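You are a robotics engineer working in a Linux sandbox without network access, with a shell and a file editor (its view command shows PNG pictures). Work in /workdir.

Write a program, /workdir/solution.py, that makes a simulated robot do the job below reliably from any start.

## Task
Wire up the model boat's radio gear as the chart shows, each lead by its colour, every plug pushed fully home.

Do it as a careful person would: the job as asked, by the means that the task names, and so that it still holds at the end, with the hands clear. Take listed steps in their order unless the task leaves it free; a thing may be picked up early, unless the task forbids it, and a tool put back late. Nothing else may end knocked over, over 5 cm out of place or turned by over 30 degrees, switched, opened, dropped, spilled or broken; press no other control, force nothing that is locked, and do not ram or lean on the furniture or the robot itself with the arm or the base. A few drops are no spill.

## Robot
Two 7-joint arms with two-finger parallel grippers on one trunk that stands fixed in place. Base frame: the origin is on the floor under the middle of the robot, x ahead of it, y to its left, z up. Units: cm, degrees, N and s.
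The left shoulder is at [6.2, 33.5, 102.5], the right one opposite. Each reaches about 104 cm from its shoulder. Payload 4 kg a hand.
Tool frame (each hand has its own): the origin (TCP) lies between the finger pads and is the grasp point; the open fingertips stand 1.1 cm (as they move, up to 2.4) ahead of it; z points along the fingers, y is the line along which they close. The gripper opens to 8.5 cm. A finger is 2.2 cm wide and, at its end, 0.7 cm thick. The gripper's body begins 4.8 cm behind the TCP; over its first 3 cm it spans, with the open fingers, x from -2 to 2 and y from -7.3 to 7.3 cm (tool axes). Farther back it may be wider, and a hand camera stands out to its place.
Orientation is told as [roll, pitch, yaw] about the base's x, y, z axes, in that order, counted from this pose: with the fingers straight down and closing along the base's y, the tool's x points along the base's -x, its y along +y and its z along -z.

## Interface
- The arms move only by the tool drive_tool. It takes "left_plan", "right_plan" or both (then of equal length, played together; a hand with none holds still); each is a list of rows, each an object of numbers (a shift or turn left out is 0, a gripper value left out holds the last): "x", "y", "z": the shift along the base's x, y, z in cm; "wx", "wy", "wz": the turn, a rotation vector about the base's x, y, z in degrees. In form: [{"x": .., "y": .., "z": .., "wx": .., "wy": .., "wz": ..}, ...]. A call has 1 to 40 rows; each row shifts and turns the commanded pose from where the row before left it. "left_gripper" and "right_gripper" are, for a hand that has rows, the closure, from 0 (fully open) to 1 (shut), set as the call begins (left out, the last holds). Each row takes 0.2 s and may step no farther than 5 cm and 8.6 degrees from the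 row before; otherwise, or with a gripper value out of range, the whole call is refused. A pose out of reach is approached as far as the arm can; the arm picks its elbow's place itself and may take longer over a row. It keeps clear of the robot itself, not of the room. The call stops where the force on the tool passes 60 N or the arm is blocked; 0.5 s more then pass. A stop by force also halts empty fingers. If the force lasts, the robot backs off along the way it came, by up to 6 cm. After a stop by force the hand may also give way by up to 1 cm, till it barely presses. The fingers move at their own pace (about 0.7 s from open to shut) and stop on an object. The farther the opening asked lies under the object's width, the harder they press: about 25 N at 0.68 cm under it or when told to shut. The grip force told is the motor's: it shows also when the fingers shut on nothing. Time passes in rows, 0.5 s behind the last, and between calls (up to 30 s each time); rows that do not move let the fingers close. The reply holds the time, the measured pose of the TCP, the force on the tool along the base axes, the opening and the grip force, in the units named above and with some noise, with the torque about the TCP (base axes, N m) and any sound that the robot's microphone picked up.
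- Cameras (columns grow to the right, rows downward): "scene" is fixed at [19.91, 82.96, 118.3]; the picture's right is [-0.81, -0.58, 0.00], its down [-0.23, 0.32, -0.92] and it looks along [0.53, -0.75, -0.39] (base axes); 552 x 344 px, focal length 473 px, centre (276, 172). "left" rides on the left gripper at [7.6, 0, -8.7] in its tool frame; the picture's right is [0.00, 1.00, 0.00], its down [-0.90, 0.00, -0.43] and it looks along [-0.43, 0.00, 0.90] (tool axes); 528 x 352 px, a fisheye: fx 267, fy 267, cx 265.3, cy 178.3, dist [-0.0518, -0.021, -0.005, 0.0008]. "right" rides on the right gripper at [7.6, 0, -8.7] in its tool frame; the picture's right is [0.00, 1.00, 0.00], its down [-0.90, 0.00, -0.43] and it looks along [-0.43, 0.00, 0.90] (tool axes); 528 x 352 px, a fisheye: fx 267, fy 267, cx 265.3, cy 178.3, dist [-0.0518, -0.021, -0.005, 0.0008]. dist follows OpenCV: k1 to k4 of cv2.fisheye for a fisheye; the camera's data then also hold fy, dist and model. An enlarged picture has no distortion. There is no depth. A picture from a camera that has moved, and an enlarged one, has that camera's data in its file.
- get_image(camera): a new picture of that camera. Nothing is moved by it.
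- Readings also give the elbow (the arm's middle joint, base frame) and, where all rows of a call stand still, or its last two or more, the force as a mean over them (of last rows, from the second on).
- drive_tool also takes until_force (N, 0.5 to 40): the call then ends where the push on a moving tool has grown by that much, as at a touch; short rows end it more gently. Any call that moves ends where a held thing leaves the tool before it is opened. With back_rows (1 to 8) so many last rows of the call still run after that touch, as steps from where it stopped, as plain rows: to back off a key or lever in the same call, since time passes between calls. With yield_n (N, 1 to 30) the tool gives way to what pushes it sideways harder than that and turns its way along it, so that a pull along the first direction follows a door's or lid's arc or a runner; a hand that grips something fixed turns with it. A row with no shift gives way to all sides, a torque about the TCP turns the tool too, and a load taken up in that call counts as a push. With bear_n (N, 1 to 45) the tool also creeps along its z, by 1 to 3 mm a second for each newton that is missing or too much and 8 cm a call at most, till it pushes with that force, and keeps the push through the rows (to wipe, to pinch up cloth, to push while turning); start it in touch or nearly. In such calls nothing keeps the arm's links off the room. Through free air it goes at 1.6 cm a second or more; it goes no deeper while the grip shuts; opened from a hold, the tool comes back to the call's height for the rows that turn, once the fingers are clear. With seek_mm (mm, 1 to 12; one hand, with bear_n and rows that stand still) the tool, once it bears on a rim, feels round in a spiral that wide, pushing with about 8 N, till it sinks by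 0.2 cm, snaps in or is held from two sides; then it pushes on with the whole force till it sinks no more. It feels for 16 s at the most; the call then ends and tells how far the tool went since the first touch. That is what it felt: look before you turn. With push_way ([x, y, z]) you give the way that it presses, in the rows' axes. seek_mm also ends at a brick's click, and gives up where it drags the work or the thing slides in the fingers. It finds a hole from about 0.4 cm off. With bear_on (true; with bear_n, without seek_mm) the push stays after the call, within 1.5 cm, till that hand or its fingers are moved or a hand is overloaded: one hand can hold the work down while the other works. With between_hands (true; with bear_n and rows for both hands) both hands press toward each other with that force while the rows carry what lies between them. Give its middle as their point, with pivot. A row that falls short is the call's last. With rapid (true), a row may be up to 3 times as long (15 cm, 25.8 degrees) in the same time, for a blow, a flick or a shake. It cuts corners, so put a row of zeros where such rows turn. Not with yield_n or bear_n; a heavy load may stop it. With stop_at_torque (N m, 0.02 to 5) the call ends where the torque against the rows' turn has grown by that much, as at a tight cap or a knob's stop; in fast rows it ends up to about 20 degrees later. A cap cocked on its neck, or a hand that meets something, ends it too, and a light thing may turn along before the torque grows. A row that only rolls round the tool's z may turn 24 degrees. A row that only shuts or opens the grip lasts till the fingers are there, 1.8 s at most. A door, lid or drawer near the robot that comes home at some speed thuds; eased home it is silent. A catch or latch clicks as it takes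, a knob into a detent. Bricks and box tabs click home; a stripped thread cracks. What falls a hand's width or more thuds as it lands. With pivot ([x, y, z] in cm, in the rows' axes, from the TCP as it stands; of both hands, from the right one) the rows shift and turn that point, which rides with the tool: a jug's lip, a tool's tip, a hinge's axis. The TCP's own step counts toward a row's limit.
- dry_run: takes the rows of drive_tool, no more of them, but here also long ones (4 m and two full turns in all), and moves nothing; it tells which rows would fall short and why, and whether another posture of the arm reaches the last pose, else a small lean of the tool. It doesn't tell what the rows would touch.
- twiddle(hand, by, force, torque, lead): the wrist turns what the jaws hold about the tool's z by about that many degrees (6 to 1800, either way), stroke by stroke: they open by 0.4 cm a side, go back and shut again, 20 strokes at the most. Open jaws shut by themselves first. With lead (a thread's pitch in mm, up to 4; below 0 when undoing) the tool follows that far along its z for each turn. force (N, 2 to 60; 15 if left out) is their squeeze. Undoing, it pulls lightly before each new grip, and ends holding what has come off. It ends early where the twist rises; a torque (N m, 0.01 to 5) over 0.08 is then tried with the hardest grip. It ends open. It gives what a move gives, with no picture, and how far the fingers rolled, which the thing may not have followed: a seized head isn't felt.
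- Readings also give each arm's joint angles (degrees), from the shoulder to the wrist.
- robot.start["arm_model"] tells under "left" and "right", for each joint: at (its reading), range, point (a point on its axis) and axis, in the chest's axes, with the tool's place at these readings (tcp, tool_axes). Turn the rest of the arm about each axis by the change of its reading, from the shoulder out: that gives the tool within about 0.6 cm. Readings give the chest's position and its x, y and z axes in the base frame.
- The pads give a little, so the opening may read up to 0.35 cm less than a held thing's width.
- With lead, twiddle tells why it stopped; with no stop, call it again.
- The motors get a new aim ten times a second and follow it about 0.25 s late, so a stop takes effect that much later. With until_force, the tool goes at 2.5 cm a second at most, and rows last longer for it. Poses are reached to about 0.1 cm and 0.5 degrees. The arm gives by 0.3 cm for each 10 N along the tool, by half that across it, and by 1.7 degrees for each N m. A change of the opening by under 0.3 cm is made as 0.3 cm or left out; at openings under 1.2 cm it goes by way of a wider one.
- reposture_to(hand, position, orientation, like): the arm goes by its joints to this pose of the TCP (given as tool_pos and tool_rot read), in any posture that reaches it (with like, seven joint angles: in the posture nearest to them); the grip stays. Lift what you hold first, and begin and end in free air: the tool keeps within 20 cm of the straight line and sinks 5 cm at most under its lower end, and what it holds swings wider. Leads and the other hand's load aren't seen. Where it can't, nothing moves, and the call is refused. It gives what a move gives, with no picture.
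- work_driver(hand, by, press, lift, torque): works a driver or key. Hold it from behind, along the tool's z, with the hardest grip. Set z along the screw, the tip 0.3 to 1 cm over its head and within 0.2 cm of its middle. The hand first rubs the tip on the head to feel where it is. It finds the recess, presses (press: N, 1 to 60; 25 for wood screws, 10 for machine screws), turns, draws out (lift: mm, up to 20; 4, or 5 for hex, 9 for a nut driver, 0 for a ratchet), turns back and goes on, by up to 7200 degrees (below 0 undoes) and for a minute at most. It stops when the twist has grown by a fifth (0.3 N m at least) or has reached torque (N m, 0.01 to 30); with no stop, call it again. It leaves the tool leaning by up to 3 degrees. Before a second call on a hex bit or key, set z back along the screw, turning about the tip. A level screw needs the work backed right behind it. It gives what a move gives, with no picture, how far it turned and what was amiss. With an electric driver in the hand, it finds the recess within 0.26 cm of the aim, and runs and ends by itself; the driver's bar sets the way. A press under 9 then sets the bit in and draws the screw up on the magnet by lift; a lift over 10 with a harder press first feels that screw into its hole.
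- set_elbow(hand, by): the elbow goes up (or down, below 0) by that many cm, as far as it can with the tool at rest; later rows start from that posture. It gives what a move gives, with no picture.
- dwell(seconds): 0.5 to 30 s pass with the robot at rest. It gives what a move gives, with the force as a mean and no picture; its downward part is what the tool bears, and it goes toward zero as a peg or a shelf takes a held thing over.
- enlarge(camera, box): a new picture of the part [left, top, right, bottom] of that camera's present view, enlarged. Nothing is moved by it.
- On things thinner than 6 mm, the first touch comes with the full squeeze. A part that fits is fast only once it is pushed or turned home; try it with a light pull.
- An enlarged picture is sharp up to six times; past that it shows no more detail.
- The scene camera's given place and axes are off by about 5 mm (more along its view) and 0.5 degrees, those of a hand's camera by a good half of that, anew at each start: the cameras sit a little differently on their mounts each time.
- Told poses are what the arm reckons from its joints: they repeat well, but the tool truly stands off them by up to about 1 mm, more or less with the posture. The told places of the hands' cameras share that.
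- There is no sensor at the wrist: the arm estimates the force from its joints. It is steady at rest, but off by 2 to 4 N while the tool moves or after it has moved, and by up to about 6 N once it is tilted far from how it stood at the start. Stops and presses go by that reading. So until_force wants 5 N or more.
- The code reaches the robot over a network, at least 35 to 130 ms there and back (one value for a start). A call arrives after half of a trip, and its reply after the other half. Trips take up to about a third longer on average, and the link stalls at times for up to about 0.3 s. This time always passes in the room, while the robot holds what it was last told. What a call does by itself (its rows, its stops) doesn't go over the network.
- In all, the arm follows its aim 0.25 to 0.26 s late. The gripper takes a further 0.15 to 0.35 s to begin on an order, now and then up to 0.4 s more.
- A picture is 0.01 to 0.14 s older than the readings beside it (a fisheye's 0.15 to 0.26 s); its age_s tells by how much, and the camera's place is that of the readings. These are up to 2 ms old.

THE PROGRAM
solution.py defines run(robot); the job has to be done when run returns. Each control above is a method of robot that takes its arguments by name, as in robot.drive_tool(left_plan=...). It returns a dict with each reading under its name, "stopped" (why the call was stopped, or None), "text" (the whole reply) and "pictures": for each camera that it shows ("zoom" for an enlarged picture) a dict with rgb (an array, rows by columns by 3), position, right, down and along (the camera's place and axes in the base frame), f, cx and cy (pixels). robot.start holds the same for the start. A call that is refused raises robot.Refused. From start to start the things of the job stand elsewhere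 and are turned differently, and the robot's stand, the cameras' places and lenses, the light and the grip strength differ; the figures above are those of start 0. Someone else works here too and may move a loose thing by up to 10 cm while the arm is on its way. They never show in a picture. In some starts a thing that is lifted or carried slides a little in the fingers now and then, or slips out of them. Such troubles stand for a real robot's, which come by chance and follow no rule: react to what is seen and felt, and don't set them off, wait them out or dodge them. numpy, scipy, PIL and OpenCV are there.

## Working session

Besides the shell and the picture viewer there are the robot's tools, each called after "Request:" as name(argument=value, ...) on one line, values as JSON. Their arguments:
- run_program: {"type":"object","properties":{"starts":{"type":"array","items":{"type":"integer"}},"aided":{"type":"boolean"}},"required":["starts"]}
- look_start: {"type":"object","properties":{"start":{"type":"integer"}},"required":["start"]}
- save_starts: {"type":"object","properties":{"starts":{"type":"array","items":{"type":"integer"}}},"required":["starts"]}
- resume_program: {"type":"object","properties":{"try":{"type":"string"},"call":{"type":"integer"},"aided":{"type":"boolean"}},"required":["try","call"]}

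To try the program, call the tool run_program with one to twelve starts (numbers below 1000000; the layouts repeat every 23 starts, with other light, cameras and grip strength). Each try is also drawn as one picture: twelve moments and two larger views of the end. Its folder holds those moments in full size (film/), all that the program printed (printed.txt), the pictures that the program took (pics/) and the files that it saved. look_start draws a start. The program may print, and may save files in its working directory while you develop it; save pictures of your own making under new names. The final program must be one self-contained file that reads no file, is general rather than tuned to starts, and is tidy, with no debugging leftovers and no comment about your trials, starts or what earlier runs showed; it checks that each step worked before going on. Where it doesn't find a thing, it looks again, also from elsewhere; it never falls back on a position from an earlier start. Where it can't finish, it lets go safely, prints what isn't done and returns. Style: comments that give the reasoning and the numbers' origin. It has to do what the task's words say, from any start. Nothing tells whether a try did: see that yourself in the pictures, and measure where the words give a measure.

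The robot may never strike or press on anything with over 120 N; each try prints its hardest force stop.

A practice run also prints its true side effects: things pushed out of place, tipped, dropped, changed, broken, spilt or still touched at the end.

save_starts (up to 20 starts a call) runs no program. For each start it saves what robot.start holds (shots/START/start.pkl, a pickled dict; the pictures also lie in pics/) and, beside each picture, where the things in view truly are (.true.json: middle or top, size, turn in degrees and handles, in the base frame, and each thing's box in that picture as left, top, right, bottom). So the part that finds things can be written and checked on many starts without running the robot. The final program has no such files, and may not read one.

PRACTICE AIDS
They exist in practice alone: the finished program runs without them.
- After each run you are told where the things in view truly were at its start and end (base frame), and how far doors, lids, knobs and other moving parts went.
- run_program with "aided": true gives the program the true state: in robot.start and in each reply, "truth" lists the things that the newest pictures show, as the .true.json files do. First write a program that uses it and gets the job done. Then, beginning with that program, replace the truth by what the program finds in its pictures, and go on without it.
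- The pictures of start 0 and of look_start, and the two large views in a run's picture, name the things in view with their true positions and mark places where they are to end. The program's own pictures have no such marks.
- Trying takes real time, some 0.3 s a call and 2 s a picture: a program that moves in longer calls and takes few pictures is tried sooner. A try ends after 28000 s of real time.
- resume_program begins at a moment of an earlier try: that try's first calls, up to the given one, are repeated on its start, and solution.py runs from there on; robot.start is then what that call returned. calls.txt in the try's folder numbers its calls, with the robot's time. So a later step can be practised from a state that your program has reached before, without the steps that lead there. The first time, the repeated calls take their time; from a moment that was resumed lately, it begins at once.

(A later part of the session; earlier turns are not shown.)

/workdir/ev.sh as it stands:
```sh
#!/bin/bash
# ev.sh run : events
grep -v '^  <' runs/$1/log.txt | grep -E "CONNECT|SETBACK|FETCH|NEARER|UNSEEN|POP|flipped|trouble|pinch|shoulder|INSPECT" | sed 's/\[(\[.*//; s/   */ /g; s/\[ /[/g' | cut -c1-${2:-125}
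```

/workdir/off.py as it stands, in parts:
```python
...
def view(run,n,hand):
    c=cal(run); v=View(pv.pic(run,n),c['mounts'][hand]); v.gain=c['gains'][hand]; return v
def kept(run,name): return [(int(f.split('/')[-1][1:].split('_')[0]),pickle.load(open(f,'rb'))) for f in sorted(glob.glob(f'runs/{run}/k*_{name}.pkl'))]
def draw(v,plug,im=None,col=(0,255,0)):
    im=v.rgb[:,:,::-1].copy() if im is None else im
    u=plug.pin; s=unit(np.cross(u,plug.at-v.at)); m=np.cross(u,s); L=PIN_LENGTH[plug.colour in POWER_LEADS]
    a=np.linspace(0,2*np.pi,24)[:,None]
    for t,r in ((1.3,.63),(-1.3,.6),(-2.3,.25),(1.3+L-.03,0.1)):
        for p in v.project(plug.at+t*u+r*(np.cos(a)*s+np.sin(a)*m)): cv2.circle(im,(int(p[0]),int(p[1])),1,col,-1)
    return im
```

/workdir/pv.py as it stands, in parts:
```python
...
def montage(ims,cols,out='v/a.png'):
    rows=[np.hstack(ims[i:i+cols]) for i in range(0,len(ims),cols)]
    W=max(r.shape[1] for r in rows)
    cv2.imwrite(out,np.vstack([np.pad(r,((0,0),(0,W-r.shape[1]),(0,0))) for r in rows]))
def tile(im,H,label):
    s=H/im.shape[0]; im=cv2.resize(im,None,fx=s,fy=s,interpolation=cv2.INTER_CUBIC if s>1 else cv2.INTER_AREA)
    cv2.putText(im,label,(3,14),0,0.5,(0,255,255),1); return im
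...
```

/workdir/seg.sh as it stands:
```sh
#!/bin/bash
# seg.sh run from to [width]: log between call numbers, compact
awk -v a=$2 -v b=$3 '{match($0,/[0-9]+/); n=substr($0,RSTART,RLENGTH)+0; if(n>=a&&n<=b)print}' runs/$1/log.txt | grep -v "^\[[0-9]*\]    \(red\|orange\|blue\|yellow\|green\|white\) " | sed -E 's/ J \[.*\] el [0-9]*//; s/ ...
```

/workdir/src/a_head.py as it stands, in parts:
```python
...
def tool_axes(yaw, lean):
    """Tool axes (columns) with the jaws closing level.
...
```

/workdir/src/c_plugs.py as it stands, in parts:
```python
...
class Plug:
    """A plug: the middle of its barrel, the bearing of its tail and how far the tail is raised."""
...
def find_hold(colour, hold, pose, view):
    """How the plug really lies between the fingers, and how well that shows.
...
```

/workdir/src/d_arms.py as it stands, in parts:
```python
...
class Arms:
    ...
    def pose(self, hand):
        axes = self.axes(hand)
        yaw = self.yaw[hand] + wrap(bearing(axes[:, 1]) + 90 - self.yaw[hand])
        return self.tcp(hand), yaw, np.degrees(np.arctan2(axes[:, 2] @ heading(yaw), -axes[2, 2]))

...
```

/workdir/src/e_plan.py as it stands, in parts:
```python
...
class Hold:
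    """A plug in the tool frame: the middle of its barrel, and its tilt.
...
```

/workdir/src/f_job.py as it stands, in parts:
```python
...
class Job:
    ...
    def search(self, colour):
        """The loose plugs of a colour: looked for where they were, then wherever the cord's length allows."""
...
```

```bash
cd /workdir; ./ev.sh 014_start8 120; echo; ./ev.sh 014_start14 120
```

```text
[41] CONNECT orange FUSE OUT left [75.88 33.4 74.99 327.29 0. ] 0 
[82] shoulder set() [0.46 0.01 -0.22] 86.9
[83] shoulder set() [0.6 -0.02 -0.24] 87.0
[90] shoulder set() [0.41 -0.04 -0.2 ] 86.9
[91] shoulder set() [0.56 -0.07 -0.27] 87.1
[98] shoulder set() [0.43 -0.04 -0.2 ] 87.0
[99] shoulder set() [0.54 -0.1 -0.62] 87.1
[103] trouble: the plug in FUSE OUT is not home
[103] SETBACK the plug in FUSE OUT is not home
[109] FETCH orange [62.39 29.77 78.82 350.15 0. ] 21
[115] pinch left [70.33 22.83 74.99 -10.58 0. ] 0 [-0.35 0. 1.5 ] to [72.25 33.78 74.69 320.15 0. ]
[131] FETCH orange [77.38 33.62 74.69 335.8 0. ] 12
[137] pinch left [84.38 29.48 74.21 -32.57 0. ] -20 [-0.33 0. 2.28] to [72.25 33.62 74.69 305.8 0. ]
[151] CONNECT orange FUSE OUT left [76.16 34.67 74.69 253.31 0. ] 14 
[175] trouble: the orange plug does not go into FUSE OUT
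[182] SETBACK the orange plug does not go into FUSE OUT
[188] FETCH red [78.22 21.12 74.69 60.07 0. ] 21
[194] pinch left [81.03 26.93 74.39 63.6 0. ] -20 [-0.33 0. 2.28] to [72.28 17.11 74.69 60.07 0. ]
[208] CONNECT red FUSE IN left [73.25 17.37 74.69 408.94 0. ] 10 
[267] FETCH red [71.5 27.55 76.32 280.89 82.56] 9
[273] pinch left [71.79 28.34 82.56 63. 0. ] 0 [-0.35 0. 1.5 ] to [78.27 22.95 74.69 150.33 0. ]
[278] SETBACK the fingers did not close on the cord
[286] CONNECT red BATTERY OUT left [71.5 27.69 75.99 277.46 57.99] 14 
[292] SETBACK the fingers did not close on the barrel
[307] CONNECT green SERVO IN right [74.91 -20.46 74.69 378.52 0. ] 0 
[354] CONNECT green RECEIVER RUDDER right [67.08 -33.15 75.09 75.49 19.79] -15 
[412] NEARER yellow right [84.12 -5.34 74.69 349.41 0. ] -24 to [76.81 -11.35 74.69 349.41 0. ]
[433] CONNECT yellow RECEIVER SPEED right [76.82 -11.27 74.69 347.57 0. ] -8 
[475] FETCH yellow [83.38 0.15 74.69 172.02 0. ] 21
[481] pinch right [72.91 -5.25 75.61 37.11 0. ] -10 [-0.34 0. 1.44] to [81.3 -3.45 74.69 174.51 0. ]
[495] CONNECT yellow CONTROLLER SIGNAL right [77.69 -1.25 74.81 208.42 5.42] 18 
[507] trouble: the yellow plug does not go into CONTROLLER SIGNAL
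[514] SETBACK the yellow plug does not go into CONTROLLER SIGNAL
[520] CONNECT yellow CONTROLLER SIGNAL right [79.12 -1.31 74.8 216.64 5.22] 22 
[551] shoulder set() [0.16 0.23 -0.16] 86.9
[552] shoulder set() [0.27 0.27 -0.3 ] 87.1
[559] shoulder set() [0.19 0.22 -0.15] 87.2
[560] shoulder set() [0.34 0.3 -0.3 ] 87.4
[567] shoulder set() [0.14 0.19 -0.16] 87.1
[568] shoulder set() [0.35 0.31 -0.34] 87.4
[572] trouble: the plug in CONTROLLER SIGNAL is not home
[572] SETBACK the plug in CONTROLLER SIGNAL is not home
[579] CONNECT blue CONTROLLER MOTOR left [75.95 12.69 74.69 331.96 0. ] -4 
[637] CONNECT blue MOTOR IN left [72.74 19.64 75.16 162.42 24.03] 18 
[666] CONNECT white RECEIVER LIGHT right [75.23 -2.96 74.96 325.52 0. ] -15 []
[688] trouble: the white plug does not go into RECEIVER LIGHT
[695] SETBACK the white plug does not go into RECEIVER LIGHT
[701] CONNECT white RECEIVER LIGHT left [75.31 -3.01 75.12 322.68 21.63] 10 []
[743] CONNECT white MAST LIGHT IN right [75.17 1.45 74.69 243.28 0. ] 14 []
[758] trouble: the white plug does not go into MAST LIGHT IN
[764] SETBACK the white plug does not go into MAST LIGHT IN
[771] FETCH orange [72.39 31.45 75.4 222.93 -18.03] 21
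[777] pinch left [69.22 28.11 79.35 -50.18 0. ] 0 [-0.35 0. 1.5 ] to [79.76 31.46 74.69 222.93 0. ]
[791] CONNECT orange FUSE OUT left [78.63 27.56 74.96 207.49 0. ] 14 
[822] CONNECT orange CONTROLLER POWER left [74.12 34.42 74.69 234.67 0. ] 14 
[859] FETCH red [65.66 21.14 78.01 192.67 58.51] 11
[865] pinch left [63.62 20.86 83.4 350.02 0. ] 0 [-0.35 0. 1.5 ] to [72.28 16.94 74.69 125.79 0. ]
[870] SETBACK the fingers did not close on the cord
[878] FETCH red [66.17 21.02 77.31 182.92 46.6 ] 11
[884] pinch left [63.99 20.66 79.98 24.67 0. ] 0 [-0.35 0. 1.5 ] to [75.27 18.95 74.69 136.08 0. ]
[899] CONNECT red BATTERY OUT left [73.23 19.08 75.17 142.66 24.79] 18 
[942] FETCH yellow [60.62 13.45 80.54 225.01 88.97] 11
[948] pinch left [59.74 12.15 84.57 68.81 0. ] 0 [-0.35 0. 1.5 ] to [75.28 12.55 74.69 -135.93 0. ]
[953] SETBACK the fingers did not close on the cord
[1006] UNSEEN yellow 2 [60.75 -1.5 81.83]
[1006] SETBACK the loose yellow plug is not to be seen
[1030] SETBACK there is no free place for the white plug
[1042] SETBACK there is no free place for the white plug

[41] CONNECT orange FUSE OUT left [78.36 37.88 74.66 351.17 0. ] -4 
[81] CONNECT orange CONTROLLER POWER left [77.13 42.74 74.92 237.55 0. ] 14 
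[112] CONNECT red FUSE IN left [75.32 26.91 74.95 30.01 0. ] 0 
[153] shoulder set() [0.3 -0.02 -0.17] 86.8
[154] shoulder set() [0.44 -0.05 -0.47] 87.0
[165] trouble: the plug in FUSE IN is not home
[165] SETBACK the plug in FUSE IN is not home
[183] CONNECT red FUSE IN left [76.84 21.96 74.91 119.82 0. ] 14 
[213] shoulder set() [0.38 -0.07 -0.19] 87.0
[214] shoulder set() [0.56 -0.17 -0.22] 86.9
[230] trouble: the plug in FUSE IN is not home
[230] SETBACK the plug in FUSE IN is not home
[243] CONNECT green SERVO IN right [75.06 -20.88 74.66 364.12 0. ] 0 
[284] FETCH green [75.72 -24.53 74.66 104.19 0. ] 11
[290] pinch right [74.55 -21.29 74.52 290.39 0. ] -10 [-0.34 0. 2.05] to [78.4 -27.61 74.66 150.37 0. ]
[304] FETCH green [77.99 -28.15 74.66 131.89 0. ] 21
[310] pinch right [75.51 -25.75 74.39 312.8 0. ] 0 [-0.35 0. 2.07] to [75.41 -31.61 74.66 136.12 0. ]
[324] CONNECT green RECEIVER RUDDER right [74.7 -32.34 74.66 118.84 0. ] 14 
[356] CONNECT yellow RECEIVER SPEED right [71.76 -19.65 74.66 328.08 0. ] 10 
[389] CONNECT yellow CONTROLLER SIGNAL left [74.65 -7.76 74.66 124.07 0. ] 18 
[421] CONNECT blue CONTROLLER MOTOR left [72.18 14.83 74.92 4.51 0. ] 0 
[463] FETCH blue [69.82 8.12 74.77 78.29 5.04] 21
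[469] pinch left [71.73 17.33 74.36 259.01 0. ] 0 [-0.35 0. 2.1 ] to [79.82 11.79 74.66 162.59 0. ]
[489] CONNECT blue MOTOR IN left [73.98 6.93 74.66 107.38 0. ] 14 
[518] CONNECT white RECEIVER LIGHT left [75.77 -1.26 74.66 327.82 0. ] -12 []
[571] CONNECT white MAST LIGHT IN right [76.83 2.82 74.66 239.72 0. ] 18 []
[674] SETBACK no red plug is to be seen
[736] SETBACK no red plug is to be seen
```

```bash
cd /workdir; ./seg.sh 014_start8 41 103 170
```

```text
[41] option left [75.88 33.4 74.99 327.29 0. ] (0,array([-0.35,0. ,1.5 ])) 5.0 clutter 0.0
[41] option right [75.88 33.4 74.99 327.29 0. ] None inf clutter 0.0
[41] option left [78.93 38.06 74.98 327.32 0. ] (-4,array([-0.35,0. ,1.55])) 5.5 clutter 0.0
[41] option right [78.93 38.06 74.98 327.32 0. ] None inf clutter 0.0
[41] CONNECT orange FUSE OUT left [75.88 33.4 74.99 327.29 0. ] 0 [([79.0,38.0,74.6],-123.0,90),([75.9,33.3,74.7],-123.0,89)]
 <42> l n=11 [76.13,33.24,86.38] [0.1,0.1,147.3] F [-1.9,-0.3,-0.6] g 2.53 0.0 
 <43> l n=15 [76.16,33.24,80.01] [0.1,0.1,147.3] F [-0.8,-0.5,-0.7] g 2.53 0.1 
[44] close 1.0 [0.09 -0.14 -0. -0.23 0. ]
 <45> l n=6 [76.24,33.07,78.29] [0.1,0.1,147.3] F [-0.6,-0.5,0.5] g 2.53 0.2 
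 <46> l n=11 [76.31,33.08,76.37] [0.0,0.0,146.9] F [-0.9,0.7,3.5] g 2.53 0.1 
[46] touch -0.12
 <47> l n=1 [76.3,33.0,76.43] [0.0,0.0,146.8] F [-0.7,0.0,3.2] g 1.29 40.4 
 <48> l n=8 [76.26,33.08,79.25] [0.0,-0.1,146.8] F [-1.5,0.3,-0.2] g 1.29 40.7 
[49] hold 0.89 [-0.41 -0. 1.54] 0.0 => [-0.42 0.06 1.55] 1.4 TRUE [-0.42 0.01 1.75] 0.1
 <50> l n=7 [74.94,32.19,87.31] [0.0,-0.1,146.8] F [-1.8,0.8,-1.7] g 1.29 41.0 
[50] wall [4.2 22.7 2.9] 0 46
 <51> l n=7 [69.97,28.6,88.95] [-0.2,7.8,175.7] F [-1.6,-0.5,-1.4] g 1.29 41.0 
 <52> 79.3 set_e l n=0 [69.97,28.56,88.95] [-0.2,7.9,175.7] F [-1.2,-0.6,-1.7] g 1.29 40.8 
 <53> l n=10 [66.64,28.79,88.39] [0.3,60.0,175.8] F [-1.2,1.2,0.1] g 1.29 40.8 
 <54> l n=5 [66.91,28.83,88.03] [-0.1,46.3,179.9] F [-1.2,1.6,-0.5] g 1.29 40.7 
 <55> l n=21 [66.14,28.83,79.92] [0.1,45.6,-179.9] F [-0.3,0.6,-1.0] g 1.29 40.6 
 <56> l n=3 [65.72,28.84,80.3] [0.1,45.9,-179.9] F [2.5,1.4,-1.3] g 1.29 40.6 
 <57> l n=3 [65.68,28.85,80.49] [0.1,46.5,-179.8] F [9.0,1.3,-2.9] g 1.29 40.6 
 <58> l n=3 [65.41,28.85,80.76] [0.2,47.0,-179.7] F [12.8,1.1,-2.5] g 1.29 40.9 
 <59> l n=3 [65.29,28.86,80.82] [0.2,47.0,-179.7] F [13.4,1.4,-3.0] g 1.29 41.5 
 <60> l n=3 [65.21,28.88,80.89] [0.2,47.2,-179.7] F [15.1,1.7,-3.2] g 1.29 40.6 
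[60] swivel 1.91 -0.01 [15.4 1.1 -2.2]
 <61> l n=5 [66.66,28.77,81.14] [0.1,45.6,-179.9] F [-0.9,1.1,-1.3] g 1.29 41.5 
[62] hold 0.85 [-0.41 0.06 1.65] 15.0 => [-0.2 -0.06 1.58] 12.0 TRUE [-0.44 -0.03 1.89] 10.4
 <63> l n=6 [66.96,28.76,87.91] [-0.5,45.9,179.7] F [-0.3,2.2,-0.4] g 1.29 40.4 
 <64> l n=5 [66.49,28.8,88.22] [0.5,60.1,175.9] F [-1.1,1.8,-0.7] g 1.29 41.0 
 <65> l n=6 [62.32,28.18,87.91] [-0.1,76.7,-168.0] F [-2.2,0.5,-0.1] g 1.29 40.8 
[66] hold 0.83 [-0.2 -0.06 1.58] 12.0 => [-0.13 -0.01 1.56] 12.6 TRUE [-0.49 0.04 1.87] 10.3
 <67> l n=5 [59.35,28.16,85.29] [0.5,75.8,-167.4] F [-1.1,1.3,0.0] g 1.29 41.0 
 <68> l n=10 [59.36,28.26,81.76] [0.5,75.8,-167.5] F [-1.8,1.9,1.7] g 1.29 40.8 
[69] hole [-0.03 -0.14 0. ] F [-1.8 1.9 1.7]
 <70> l n=11 [59.23,28.05,80.63] [-0.5,76.3,-168.4] F [-2.0,0.7,0.5] g 1.29 40.9 STOP 
 <71> l n=1 [59.23,28.06,80.65] [0.0,76.2,-168.1] F [-2.7,-1.2,-0.8] g 1.29 41.3 
[71] first [-0.1 -0.02 -0.08] TRUE [-0.4 0.03 1.95] 9.8
 <72> l n=3 [59.34,27.86,80.32] [-5.9,79.6,-168.8] F [-1.8,0.2,8.1] g 1.29 40.3 ['the left tool went since the first touch: [0.13,-0.18,-0.27]']
[72] seek [0.14 -0.05 -0.32] 92.2 set() TRUE [-0.39 -0.03 1.85] 5.3
 <73> l n=6 [59.47,27.9,80.35] [-4.1,76.8,-166.7] F [-7.8,0.4,23.6] g 1.29 40.6 
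[73] push set() [0.13 -0.04 -0.37] 89.4 TRUE [-0.44 0.01 1.85] 6.2
 <74> l n=6 [59.69,27.95,80.45] [-3.9,72.2,-166.6] F [-9.7,0.7,23.9] g 1.29 40.9 
[74] push set() [0.14 -0.06 -0.37] 84.8 TRUE [-0.42 -0.08 1.82] 5.8
 <75> l n=6 [59.39,27.89,80.27] [-6.4,79.3,-169.3] F [-5.7,1.2,21.3] g 1.29 40.2 
[75] push set() [0.17 -0.02 -0.38] 91.9 TRUE [-0.45 -0.02 1.8 ] 5.6
 <76> l n=2 [59.4,27.9,80.28] [-4.8,78.9,-167.6] F [-0.4,1.0,8.3] g 1.29 41.3 
 <77> l n=1 [59.4,27.9,80.3] [-4.6,78.9,-167.5] F [-1.2,1.7,0.3] g 2.53 0.0 
 <78> l n=8 [55.76,26.82,80.63] [-5.9,77.7,-168.9] F [-2.2,1.7,0.9] g 2.53 0.1 
[79] seat orange [0.56 -0.14 -0.01] [0.85] [0.85]
 <80> l n=14 [59.06,27.97,82.77] [-2.7,83.9,-170.6] F [-1.8,1.7,1.9] g 2.53 0.0 
 <81> l n=1 [59.03,27.98,82.74] [-2.7,83.9,-170.6] F [-0.8,1.4,2.0] g 0.64 40.0 
 <82> l n=6 [59.41,27.97,82.48] [0.5,86.9,-167.3] F [-1.8,2.2,32.5] g 0.64 39.6 
[82] shoulder set() [0.46 0.01 -0.22] 86.9
 <83> l n=12 [59.55,27.94,82.46] [2.6,87.0,-165.4] F [1.4,1.4,32.4] g 0.69 39.4 
[83] shoulder set() [0.6 -0.02 -0.24] 87.0
 <84> l n=2 [59.32,27.95,82.56] [-1.4,85.2,-169.3] F [1.6,1.7,13.0] g 0.69 39.3 
 <85> l n=1 [59.3,27.94,82.55] [-1.6,85.3,-169.5] F [-1.1,1.5,1.1] g 2.48 0.0 
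 <86> l n=8 [55.5,27.18,82.73] [0.1,83.9,-167.8] F [0.0,1.5,0.6] g 2.48 0.0 
[87] seat orange [0.61 -0.18 -0.01] [0.8] [0.73]
 <88> l n=10 [58.96,28.01,82.78] [0.2,84.0,-167.7] F [-0.6,1.4,1.6] g 2.48 0.1 
 <89> l n=1 [58.96,28.0,82.77] [0.3,84.0,-167.5] F [-0.5,1.0,1.6] g 0.64 39.7 
 <90> l n=6 [59.36,27.92,82.55] [5.6,86.9,-162.1] F [-1.5,2.0,33.2] g 0.64 39.7 
[90] shoulder set() [0.41 -0.04 -0.2 ] 86.9
 <91> l n=12 [59.51,27.89,82.48] [9.2,87.1,-158.8] F [1.1,0.5,31.9] g 0.64 38.8 
[91] shoulder set() [0.56 -0.07 -0.27] 87.1
 <92> l n=2 [59.24,27.9,82.62] [2.8,85.4,-165.2] F [0.8,0.8,13.4] g 0.64 39.1 
 <93> l n=1 [59.23,27.89,82.62] [2.3,85.5,-165.6] F [-1.7,0.8,0.6] g 2.48 0.0 
 <94> l n=8 [55.45,27.2,82.7] [0.0,84.0,-167.9] F [-1.7,1.5,0.4] g 2.48 0.1 
[95] seat orange [0.67 -0.17 -0.01] [0.8] [0.74]
 <96> l n=10 [58.99,27.92,82.83] [0.2,84.0,-167.7] F [-2.0,0.7,1.1] g 2.48 0.0 
 <97> l n=1 [59.0,27.9,82.83] [0.5,84.0,-167.4] F [-1.8,0.4,1.1] g 0.6 39.0 
 <98> l n=6 [59.38,27.92,82.61] [7.1,87.0,-160.7] F [-1.7,3.3,32.1] g 0.6 39.3 
[98] shoulder set() [0.43 -0.04 -0.2 ] 87.0
 <99> l n=12 [59.49,27.86,82.19] [8.1,87.1,-160.0] F [1.1,0.4,32.5] g 0.0 31.0 
[99] shoulder set() [0.54 -0.1 -0.62] 87.1
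 <100> l n=2 [59.2,27.9,82.39] [2.1,85.3,-165.8] F [-1.1,1.5,14.4] g 0.0 31.0 
 <101> l n=1 [59.12,27.93,82.47] [1.7,85.3,-166.2] F [-1.0,2.0,2.3] g 2.48 0.5 
 <102> l n=8 [55.51,27.13,82.47] [-1.2,84.3,-169.1] F [-0.6,0.7,1.1] g 2.48 0.2 
 <103> l n=16 [59.42,26.57,96.07] [0.0,11.6,172.5] F [-0.4,0.5,-0.7] g 2.48 0.1 
[103] trouble: the plug in FUSE OUT is not home
[103] SETBACK the plug in FUSE OUT is not home
```

```bash
cd /workdir; ./seg.sh 014_start14 112 230 170 | grep -E "hold|hole|first|seek|push|seat|shoulder|swivel|touch|close"; cat pv.py
```

```text
[115] close 1.0 [0.12 -0.01 0. -0.74 0. ]
[117] touch -0.11
[120] hold 0.83 [-0.42 -0. 1.53] -0.1 => [-0.41 0.07 1.54] 0.8 TRUE [-0.5 0.07 1.72] 0.0
[131] swivel 1.99 -0.02 [15.6 2.3 -2.1]
[133] hold 0.86 [-0.39 0.07 1.64] 15.0 => [-0.24 0. 1.58] 11.5 TRUE [-0.51 0.06 1.97] 9.9
[137] hold 0.83 [-0.24 0. 1.58] 11.5 => [-0.26 -0. 1.58] 11.0 TRUE [-0.53 -0.01 1.97] 9.9
[140] hole [-0.14 -0.03 0. ] F [1.2 -1.2 5. ]
[142] first [-0.07 0.03 -0.02] TRUE [-0.48 0.03 1.94] 9.5
 <143> l n=3 [59.24,33.15,80.32] [-10.1,80.0,153.7] F [1.4,-0.3,12.2] g 1.27 42.0 ['the left tool went since the first touch: [0.02,-0.21,-0.38]']
[143] seek [0.1 -0.11 -0.42] 91.2 set() TRUE [-0.42 -0.04 1.82] 4.8
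[144] push set() [0.08 -0.11 -0.44] 89.4 TRUE [-0.48 -0.07 1.88] 4.7
[145] push set() [0.06 -0.12 -0.41] 85.0 TRUE [-0.48 -0.01 1.87] 5.1
[146] push set() [0.11 -0.12 -0.46] 92.0 TRUE [-0.48 -0.04 1.84] 5.0
[150] seat red [0.5 -0.05 -0.02] [0.75] [0.43]
[153] shoulder set() [0.3 -0.02 -0.17] 86.8
[154] shoulder set() [0.44 -0.05 -0.47] 87.0
[158] seat red [0.85 -0.12 -0.03] [0.77] [0.55]
[164] seat red [-0.11 -0.22 0.01] [0.42] [0.01]
[186] close 0.99 [0.03 0.16 0. 0.16 0. ]
[188] touch -0.1
[191] hold 0.77 [-0.31 -0. 1.91] 14.2 => [-0.4 0.11 1.93] 13.7 TRUE [-0.47 0.04 2.13] 14.2
[197] hold 0.81 [-0.4 0.11 1.93] 13.7 => [-0.31 -0.03 1.9 ] 14.5 TRUE [-0.48 -0. 2.24] 13.6
[200] hole [-0.13 -0.04 0. ] F [-0.7 -0.4 6. ]
[202] first [0.03 0.04 -0.21] TRUE [-0.46 0.04 2.14] 13.1
 <203> l n=3 [59.38,33.39,80.55] [2.1,74.9,160.2] F [-2.2,-5.7,12.8] g 1.27 41.9 ['the left tool went since the first touch: [0.33,-0.03,-0.18]']
[203] seek [0.34 -0.04 -0.46] 89.4 set() TRUE [-1.43 -1.97 2.94] -74.9TRUE [-0.43 0. 2.04] 8.1
[204] push set() [0.34 -0.06 -0.46] 89.3 TRUE [-1.43 -1.98 2.92] -74.8TRUE [-0.43 -0.01 2.02] 8.2
[205] push set() [0.31 -0.08 -0.49] 84.9 TRUE [-1.33 -2.05 2.94] -70.4TRUE [-0.39 0.01 2. ] 7.6
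[206] push set() [0.35 -0.09 -0.51] 91.6 TRUE [-1.39 -2.05 3.03] -77.1TRUE [-0.4 -0.01 1.99] 7.9
[210] seat red [0.61 -0.06 -0.02] [0.71] [0.34]
[213] shoulder set() [0.38 -0.07 -0.19] 87.0
[214] shoulder set() [0.56 -0.17 -0.22] 86.9
[218] seat red [0.6 -0.04 -0.02] [0.74] [0.41]
[224] seat red [0.75 -0.03 -0.02] [0.71] [0.38]
import sys,re,glob,cv2,numpy as np,json
def files(run):
    moves={int(m) for m in re.findall(r'^  <(\d+)>',open(f'runs/{run}/log.txt').read(),re.M)}
    txt=open(f'runs/{run}/log.txt').read()
    moves|={int(m)-1 for m in re.findall(r'^\[(\d+)\] hang',txt,re.M)} if run.startswith('013') else set()
    fs=[f for f in sorted(glob.glob(f'runs/{run}/pics/*.png'),key=lambda f:int(f.split('/')[-1].split('_')[0])) if '/000_' not in f]
    ns=[n for n in range(1,3000) if n not in moves][:len(fs)]
    return dict(zip(ns,fs))
def pic(run,n):
    f=files(run)[n]; d=json.load(open(f[:-4]+'.json')); d['rgb']=cv2.imread(f)[:,:,::-1].copy(); return d
def montage(ims,cols,out='v/a.png'):
    rows=[np.hstack(ims[i:i+cols]) for i in range(0,len(ims),cols)]
    W=max(r.shape[1] for r in rows)
    cv2.imwrite(out,np.vstack([np.pad(r,((0,0),(0,W-r.shape[1]),(0,0))) for r in rows]))
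def tile(im,H,label):
    s=H/im.shape[0]; im=cv2.resize(im,None,fx=s,fy=s,interpolation=cv2.INTER_CUBIC if s>1 else cv2.INTER_AREA)
    cv2.putText(im,label,(3,14),0,0.5,(0,255,255),1); return im
if __name__=='__main__':
    cols,H=int(sys.argv[1]),int(sys.argv[2]); ims=[]
    for a in sys.argv[3:]:
        if '_' in a: run=a; F=files(run); continue
        n=max(k for k in F if k<=int(a))
        ims.append(tile(cv2.imread(F[n]),H,f'{run[4:]}:{n}'))
    montage(ims,cols)
```

```bash
cd /workdir; python3 pv.py 4 300 014_start8 69 79 87 95 014_start14 140 150 200 210 014_start8 545 548 556 564
```

```text
(no output)
```

View /workdir/v/a.png

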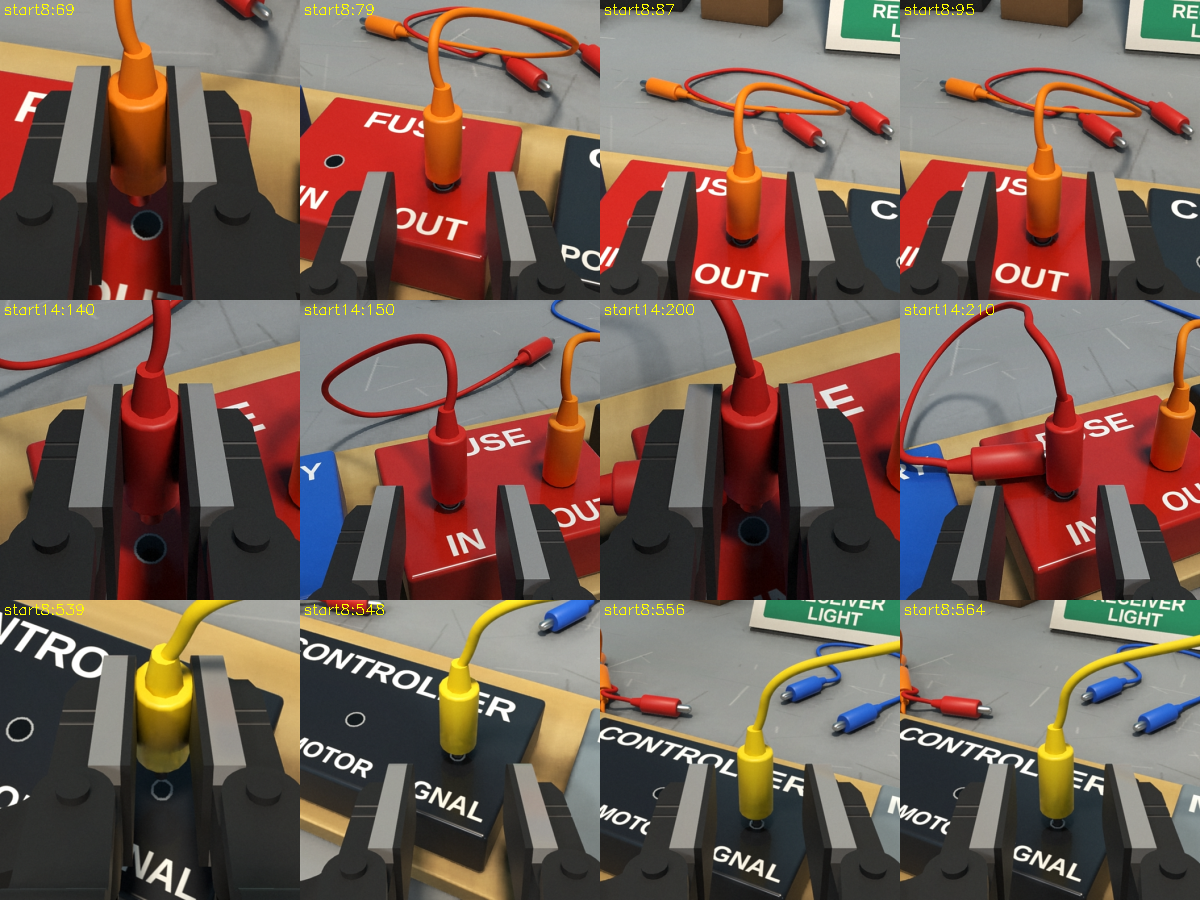

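```bash
cd /workdir; cat > v/ins.py <<'E'
import re,sys
for run in sys.argv[1:]:
    L=open(f'runs/{run}/log.txt').read().splitlines(); last=None; out=''
    for l in L:
        if l.startswith('  <'): last=l; continue
        m=re.match(r'\[(\d+)\]\s+(CONNECT|first|seek|push)(.*)',l)
        if not m: continue
        if m[2]=='CONNECT': name=' '.join(m[3].split('[')[0].split()); continue
        F=[float(x) for x in re.search(r'F \[(.*?)\]',last)[1].split(',')]
        rot=[float(x) for x in re.findall(r'\[(.*?)\]',last)[1].split(',')]
        from scipy.spatial.transform import Rotation as R; import numpy as np
        ax=R.from_euler('xyz',rot,degrees=True).as_matrix()@np.diag([-1,1,-1.]); lean=np.degrees(np.arccos(-ax[2,2]))
        h=ax[:,2]*[1,1,0]; h/=np.linalg.norm(h)
        t=re.findall(r'TRUE \[(.*?)\] (-?[\d.]+)',m[3]); tp=round(lean+float(t[-1][1])) if t else None
        off=[float(x) for x in re.search(r'\[(.*?)\]',m[3])[1].split()]
        s=f"{'S!' if 'snap' in m[3] else ''}p{tp} z{off[2]:.2f} x{np.dot(off,h):.2f}"+(f" F{np.dot(F,h):.0f},{np.dot(F,[-h[1],h[0],0]):.0f},{F[2]:.0f}" if m[2]!='first' else '')
        if m[2]=='first': print(out); out=f"{m[1]} {name[:3]} {name.split()[-1][0]} | {s}"
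        else: out+=f" |{m[2][0]} {s}"
    print(out)
E
python3 v/ins.py 014_start0 014_start3 014_start8 014_start14
```

```text
72 ora l | p88 z0.12 x0.02 |s p88 z-0.38 x-0.07 F0,-0,2 |p S!p89 z-0.87 x-0.07 F-5,1,24
151 ora l | p83 z0.20 x-0.08 |s p86 z-0.20 x-0.42 F1,-10,10
161 ora l | p82 z0.10 x0.10 |s p88 z-0.34 x-0.03 F3,5,7 |p S!p88 z-0.80 x-0.01 F-4,6,24
203 red l | p88 z-0.24 x0.00 |s p87 z-0.43 x-0.02 F-0,1,1 |p S!p88 z-0.90 x0.01 F-7,-3,23
287 red l | p85 z-0.04 x-0.03 |s p87 z-0.38 x-0.31 F0,-3,1 |p S!p89 z-0.86 x-0.22 F-9,-5,22
335 gre r | p88 z-0.50 x-0.01 |p S!p88 z-1.40 x0.07 F-9,-1,19
384 gre r | p87 z-0.09 x0.01 |s p88 z-0.87 x0.00 F0,-0,0 |p S!p87 z-1.37 x0.04 F-9,-2,18
470 yel l | p89 z0.29 x-0.08
479 yel l | p89 z0.33 x-0.03
488 yel l | p89 z0.38 x0.04
541 blu l | p87 z-0.26 x0.01 |s p89 z-0.42 x0.02 F-0,-3,1 |p S!p88 z-0.90 x-0.01 F-11,-1,23
635 whi l | pNone z0.44 x-0.03
644 whi l | pNone z0.45 x-0.01
653 whi l | pNone z0.50 x0.01
763 yel r | p79 z0.27 x0.06
772 yel r | p82 z0.03 x0.11 |s p86 z-0.61 x-0.51 F3,2,-1
875 blu l | p89 z-0.16 x-0.03 |s p89 z-0.67 x-0.01 F-0,-0,3 |p p89 z-0.99 x0.02 F-9,-1,22 |p p85 z-1.02 x-0.02 F-10,1,22 |p S!p89 z-1.10 x0.15 F-6,0,22

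80 ora l | p90 z-0.39 x0.04 |s p89 z-0.52 x0.05 F-1,1,-0 |p S!p89 z-1.04 x0.06 F-10,3,22
111 ora l | p89 z-0.24 x0.10 |s p90 z-0.62 x0.11 F1,2,0 |p S!p90 z-1.15 x0.20 F-11,3,23
152 red l | p89 z0.22 x-0.10 |s p90 z-0.23 x-0.10 F-1,0,-1
162 red l | p87 z0.17 x-0.06 |s p88 z-0.30 x-0.04 F1,1,0
172 red l | p88 z0.05 x-0.11 |s p86 z-0.34 x-0.08 F1,-0,-0 |p S!p88 z-0.78 x-0.07 F-10,4,24
203 red l | p87 z-0.41 x0.05 |p S!p87 z-1.15 x0.13 F-6,-1,22
251 gre r | p88 z-0.60 x0.02 |p S!p89 z-1.42 x0.01 F-4,2,17
301 gre r | p88 z-0.54 x0.02 |p S!p88 z-1.37 x0.04 F-3,3,17
341 yel r | p88 z-0.31 x0.05 |s p88 z-0.98 x0.06 F4,4,5 |p S!p89 z-1.47 x0.05 F-5,1,22
372 yel r | p88 z-0.92 x0.19 |p p88 z-1.03 x0.24 F-6,1,23 |p p86 z-1.09 x0.14 F-12,-1,24 |p p90 z-1.30 x0.28 F-5,-0,22
494 blu l | p89 z-0.22 x-0.03 |s p89 z-0.46 x-0.01 F1,0,-0 |p S!p88 z-0.96 x-0.01 F-10,1,23
571 blu l | p88 z-0.52 x-0.02 |p S!p89 z-1.25 x0.10 F-9,1,21
612 whi r | pNone z0.38 x-0.03
634 whi r | pNone z0.24 x-0.03 |s pNone z-0.52 x-0.63 F2,3,5
644 whi r | pNone z0.33 x-0.04

71 ora l | p86 z-0.08 x-0.10 |s p85 z-0.32 x0.12 F-2,1,8 |p p83 z-0.37 x0.11 F-7,3,24 |p p78 z-0.37 x0.12 F-9,4,24 |p p85 z-0.38 x0.16 F-5,3,21
170 ora l | p89 z-0.27 x0.03 |s p85 z-0.68 x-0.45 F-3,6,10
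227 red l | p89 z-0.37 x0.10 |s p87 z-0.68 x0.46 F-1,-0,7
250 red l | p89 z-0.45 x0.06 |p S!p88 z-1.17 x0.08 F-8,5,21
336 gre r | p87 z-0.04 x-0.00 |s p88 z-0.77 x-0.05 F2,-2,0 |p S!p88 z-1.34 x-0.01 F-6,-2,20
383 gre r | p86 z0.29 x-0.04
392 gre r | p86 z0.15 x0.01 |s p87 z-0.49 x-0.12 F0,-2,1 |p p86 z-0.59 x-0.05 F-8,-4,22 |p p83 z-0.65 x-0.16 F-12,-3,23 |p S!p90 z-1.28 x-0.08 F-7,-3,19
462 yel r | p88 z-0.98 x0.05 |p p88 z-1.17 x0.13 F-9,-5,22 |p p87 z-1.36 x-0.03 F-13,-4,24 |p S!p90 z-1.63 x0.20 F-7,-4,21
541 yel r | p86 z-0.47 x0.08 |p p81 z-0.80 x0.39 F-6,-4,22 |p p79 z-0.87 x0.27 F-9,-4,24 |p p86 z-0.96 x0.34 F-6,-3,22
624 blu l | p90 z-0.39 x0.02 |s p81 z-0.56 x-0.12 F12,-2,4 |p p83 z-0.56 x-0.14 F5,0,23 |p S!p87 z-1.04 x-0.18 F3,-1,24
655 blu l | p88 z-0.59 x0.15 |p S!p88 z-1.29 x0.19 F-6,5,22
731 whi l | pNone z0.11 x0.03 |s pNone z-0.73 x-0.11 F-1,1,2 |p S!pNone z-1.27 x-0.04 F-9,6,21
810 ora l | p87 z-0.02 x-0.04 |s p89 z-0.37 x-0.05 F-1,2,2 |p S!p89 z-0.87 x-0.07 F-7,4,22
841 ora l | p88 z-0.26 x0.06 |s p90 z-0.65 x0.22 F-6,1,11 |p S!p88 z-1.09 x0.29 F-9,3,22
918 red l | p85 z-0.25 x0.06 |s p87 z-0.70 x0.34 F-0,2,1 |p S!p87 z-1.19 x0.33 F-9,3,23

70 ora l | p90 z-0.42 x0.01 |p S!p89 z-1.06 x0.02 F-6,0,20
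100 ora l | p86 z-0.19 x-0.02 |s p89 z-0.44 x-0.07 F6,-3,12 |p S!p89 z-0.89 x-0.08 F1,-2,23
142 red l | p87 z-0.02 x-0.08 |s p85 z-0.42 x0.13 F1,0,12 |p p83 z-0.44 x0.11 F-4,-1,24 |p p79 z-0.41 x0.09 F-5,-2,23 |p p86 z-0.46 x0.14 F-2,-2,22
202 red l | p87 z-0.21 x0.01 |s p83 z-0.46 x0.33 F0,-6,13 |p p83 z-0.46 x0.34 F-4,-7,23 |p p78 z-0.49 x0.32 F-5,-6,23 |p p85 z-0.51 x0.36 F-2,-6,22
272 gre r | p88 z0.03 x0.04 |s p89 z-0.78 x-0.09 F4,3,-0 |p S!p88 z-1.30 x-0.08 F-6,1,22
343 gre r | p87 z-0.59 x0.03 |p p87 z-1.03 x0.14 F-6,-1,22 |p p86 z-1.10 x-0.01 F-10,0,24 |p S!p90 z-1.50 x0.15 F-5,1,22
375 yel r | p87 z0.08 x0.02 |s p89 z-0.70 x-0.05 F4,2,-1 |p p87 z-0.90 x0.08 F-6,0,22 |p p86 z-1.12 x-0.04 F-10,-1,23 |p S!p90 z-1.51 x0.18 F-4,0,21
409 yel l | p89 z-0.73 x-0.00 |p p90 z-1.18 x0.14 F-7,-0,21 |p S!p86 z-1.54 x0.12 F-10,1,24
451 blu l | p89 z0.13 x-0.06 |s p89 z-0.38 x-0.02 F-1,-0,5 |p S!p88 z-0.86 x-0.03 F-11,1,23
507 blu l | p89 z-0.56 x0.12 |p S!p88 z-1.24 x0.12 F-4,2,18
557 whi l | pNone z-0.14 x0.01 |s pNone z-0.87 x0.00 F-0,1,6 |p pNone z-0.97 x0.10 F-8,4,22 |p pNone z-1.01 x-0.02 F-11,4,23 |p S!pNone z-1.43 x0.15 F-6,4,22
611 whi r | pNone z-0.44 x0.05 |p pNone z-0.91 x0.19 F-3,1,22 |p pNone z-1.04 x0.04 F-7,-0,24 |p S!pNone z-1.66 x0.13 F-2,1,21
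```

```bash
cd /workdir; cat src/t_exp.py | head -40; cat off.py | head -40; ls runs/014_start8 | head -20; sed -n 68,76p runs/014_start8/calls.txt | cut -c1-200; nproc; free -g | head -2
```

```text
def run(robot):
    job = Job(robot)
    job.get_bearings()
    arms, board, planner = job.arms, job.board, job.planner
    for colour, socket, hand in (("orange", "FUSE OUT", "left"), ("green", "RECEIVER RUDDER", "right"), ("red", "FUSE IN", "left"), ("yellow", "RECEIVER SPEED", "right")):
      try:
        top = board.socket(socket)
        plugs = job.search(colour)
        job.bring_out(hand)
        spot = board.to_base([17, SOCKETS[socket][0], 0])
        job.views = [job.picture_from(spot, 22.0, (0, 0), 34.0)]
        cords = job.cords(spot, 22.0, [board.table + 0.3], colour)
        plug = min(plugs, key=lambda p: p.at[0])
        hold = planner.best_hold(hand, plug, (0, -4, -8, -12, -16, -20, -24, -28, -32))
        note("EXP", colour, plug.pose, hold.tilt, truth_of(colour))
        hold = job.pick_up(plug, hold)
        planner.loose.remove(plug)
        tip, wyaw = planner.wall(hand, colour, hold, socket)
        land = planner.landing([top, tip], cords)
        note("wall", board.to_board(tip), wyaw, "landing", land)
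        way = bearing(land - tip)
        start = arms.pose(hand)
        high = np.r_[(land - HANG_OFFSET * heading(way))[:2], board.table + HANG_HEIGHT]
        job.carry(colour, hold, raised(start, 12.0), hold.pose(high, way, 20 + hold.tilt))
        arms.call("dwell", seconds=1.0)
        arms.call("get_image", camera="scene"); note("hang", arms.pose(hand), truth_of(colour))
        job.views = [arms.picture(hand)]
        job.carry(colour, hold, hold.pose(high - 7 * UP + heading(way), way, 20 + hold.tilt))
        arms.call("get_image", camera="scene"); note("touch", truth_of(colour))
        turning = board.to_base([8.0, board.to_board(tip)[1], CARRY_HEIGHT + 3])
        outward = arms.outward(hand, turning)
        job.carry(colour, hold, hold.pose(turning, outward, 12 + hold.tilt))
        arms.call("set_elbow", hand=hand, by=30)
        job.carry(colour, hold, hold.pose(turning, outward, 60 + hold.tilt))
        arms.call("get_image", camera="scene"); note("turned", truth_of(colour))
        for k in range(3):
            off = tip + 0.6 * heading(board.yaw)
            near = hold.on_tip(colour, off, wyaw, SWIVEL_LEAN)
            job.carry(colour, hold, raised(near, 6.0))
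            arms.go(hand, near, step=1.0, until_force=BUMP)
import sys,glob,pickle,time,json,numpy as np,pv
exec(''.join(open(f).read() for f in sorted(glob.glob('src/[a-e]_*.py'))))
np.set_printoptions(precision=2,suppress=True,linewidth=200)
def note(*a): print(*a)
def keep(*a): pass
def cal(run): return pickle.load(open(glob.glob(f'runs/{run}/k*_cal.pkl')[0],'rb'))
def view(run,n,hand):
    c=cal(run); v=View(pv.pic(run,n),c['mounts'][hand]); v.gain=c['gains'][hand]; return v
def kept(run,name): return [(int(f.split('/')[-1][1:].split('_')[0]),pickle.load(open(f,'rb'))) for f in sorted(glob.glob(f'runs/{run}/k*_{name}.pkl'))]
def draw(v,plug,im=None,col=(0,255,0)):
    im=v.rgb[:,:,::-1].copy() if im is None else im
    u=plug.pin; s=unit(np.cross(u,plug.at-v.at)); m=np.cross(u,s); L=PIN_LENGTH[plug.colour in POWER_LEADS]
    a=np.linspace(0,2*np.pi,24)[:,None]
    for t,r in ((1.3,.63),(-1.3,.6),(-2.3,.25),(1.3+L-.03,0.1)):
        for p in v.project(plug.at+t*u+r*(np.cos(a)*s+np.sin(a)*m)): cv2.circle(im,(int(p[0]),int(p[1])),1,col,-1)
    return im
calls.txt
film
film.png
k025_calib.pkl
k028_cal.pkl
k035_look.pkl
k041_look.pkl
k049_hold.pkl
k062_hold.pkl
k066_hold.pkl
k1000_look.pkl
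k1006_look.pkl
k1012_look.pkl
k1018_look.pkl
k1024_look.pkl
k1030_look.pkl
k1036_look.pkl
k1042_look.pkl
k109_look.pkl
k109_trace.pkl
68 106.3 s drive_tool
69 106.4 s enlarge
70 108.7 s drive_tool
71 109.5 s drive_tool
72 126.6 s drive_tool
73 128.4 s drive_tool
74 130.2 s drive_tool
75 132.0 s drive_tool
76 133.0 s drive_tool
2
               total        used        free      shared  buff/cache   available
Mem:               3           0           3           0           0           3
```

```bash
cd /workdir; for d in runs/*_start*; do [ -f $d/log.txt ] && echo -n "$(basename $d | sed 's/start//'):$(grep -oE ' g 1\.2[0-9] [0-9.]+' $d/log.txt | awk '{print $3}' | sort -n | awk '{a[NR]=$1} END{if(NR)print a[int((NR+1)/2)]}') "; done; echo; ./seg.sh 014_start0 553 593 150 | grep -vE "^ <"; ./seg.sh 014_start8 495 507 150 | grep -vE "^ <"; ./seg.sh 014_start8 743 758 150 | grep -vE "^ <"
```

```text
010_1: 010_13: 010_19: 010_21: 011_0:24.8 011_2:28.8 011_3:31.8 012_0:24.7 012_2:28.7 012_3:31.8 013_0:24.8 013_3:31.8 014_0:24.8 014_14:41.8 014_3:31.8 014_8:40.8 
[553] option left [72.3 20.48 75.18 184.01 24.17] (18,array([-0.33,0. ,1.61])) 1.0 clutter 0.0
[553] option right [72.3 20.48 75.18 184.01 24.17] None inf clutter 0.0
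[553] CONNECT blue MOTOR IN left [72.3 20.48 75.18 184.01 24.17] 18 [([60.9,22.8,79.1],-79.0,3),([72.3,20.6,75.1],-90.0,66)]
[556] close 0.95 [0.05 0.12 0. 0.19 0. ]
[558] touch -0.3
[561] hold 0.77 [-0.31 -0. 1.45] 18.0 => [-0.44 0.04 1.46] 16.0 TRUE [-0.23 0. 1.47] 17.8
[567] hold 0.79 [-0.44 0.04 1.46] 16.0 => [0.04 0.08 1.3 ] 19.3 TRUE [-0.23 -0.02 1.4 ] 17.7
[567] trouble: the blue plug does not go into MOTOR IN
[573] SETBACK the blue plug does not go into MOTOR IN
[579] option left [72.27 20.85 75.48 173.24 27. ] (18,array([-0.33,0. ,1.61])) 1.0 clutter 0.0
[579] option right [72.27 20.85 75.48 173.24 27. ] None inf clutter 0.0
[579] CONNECT blue MOTOR IN left [72.27 20.85 75.48 173.24 27. ] 18 [([60.9,22.8,79.1],-79.0,2),([72.3,20.9,75.2],-83.0,63)]
[582] close 0.97 [0. 0.08 -0. -0.45 0. ]
[584] touch -0.3
[587] hold 0.79 [-0.35 0. 1.42] 18.0 => [-0.5 0.01 1.44] 16.7 TRUE [-0.4 0.01 1.59] 18.0
[593] hold 0.78 [-0.5 0.01 1.44] 16.7 => [-0.06 0.11 1.3 ] 20.4 TRUE [-0.4 -0.02 1.58] 17.4
[593] trouble: the blue plug does not go into MOTOR IN
[495] option left [77.69 -1.25 74.81 208.42 5.42] None inf clutter 0.5
[495] option right [77.69 -1.25 74.81 208.42 5.42] (18,array([-0.33,0.85,1.97])) 13.8 clutter 0.5
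[495] CONNECT yellow CONTROLLER SIGNAL right [77.69 -1.25 74.81 208.42 5.42] 18 [([77.9,-1.2,75.0],116.0,82),([60.8,-1.4,78.7],-93.0,0)]
[498] close 0.98 [0.05 0.25 -0. -0.35 0. ]
[503] touch -0.06
[506] hold 0.76 [-0.23 0. 1.99] 18.3 => [-1.4 0.14 2.35] 16.9 TRUE [-1.45 0. 2.25] 8.8
[507] trouble: the yellow plug does not go into CONTROLLER SIGNAL
[743] option left [75.17 1.45 74.69 243.28 0. ] None inf clutter 0.0
[743] option right [75.17 1.45 74.69 243.28 0. ] (14,array([-0.34,0. ,2.13])) 0.0 clutter 0.0
[743] CONNECT white MAST LIGHT IN right [75.17 1.45 74.69 243.28 0. ] 14 []
[747] close 0.98 [0.05 -0.01 0. 0. -0. ]
[749] touch -0.06
[752] hold 0.76 [-0.28 -0. 2.14] 14.2 => [-0.32 0.13 2.16] 15.6 
[758] hold 0.57 [-0.32 0.13 2.16] 15.6 => [-1.14 -0.07 1.88] -9.3 
[758] trouble: the white plug does not go into MAST LIGHT IN
```

```bash
cd /workdir; cat > v/holds.py <<'E'
import sys; sys.path.insert(0,'.')
from off import *
ims=[]
for a in sys.argv[1:]:
    if '_' in a: run=a; K=dict(kept(run,'hold')); continue
    n=int(a); k=K[n]; v=view(run,n,k['hand']); hold=Hold(k['at'],k['tilt']); pose=k['pose']
    h,s=find_hold(k['colour'],hold,pose,v)
    p=Plug(k['colour'],[*(pose[0]+tool_axes(*pose[1:])@h.at),pose[1],pose[2]+h.tilt])
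    im=draw(v,p); H,W=im.shape[:2]; im=im[int(H*.05):int(H*.85),int(W*.25):int(W*.75)]
    ims.append(pv.tile(im,480,f'{n} {s:.2f} {h.at} {h.tilt:.0f}'))
pv.montage(ims,4)
E
python3 v/holds.py 014_start0 561 567 593 014_start8 62 66 758 752 506
```

```text
(no output)
```

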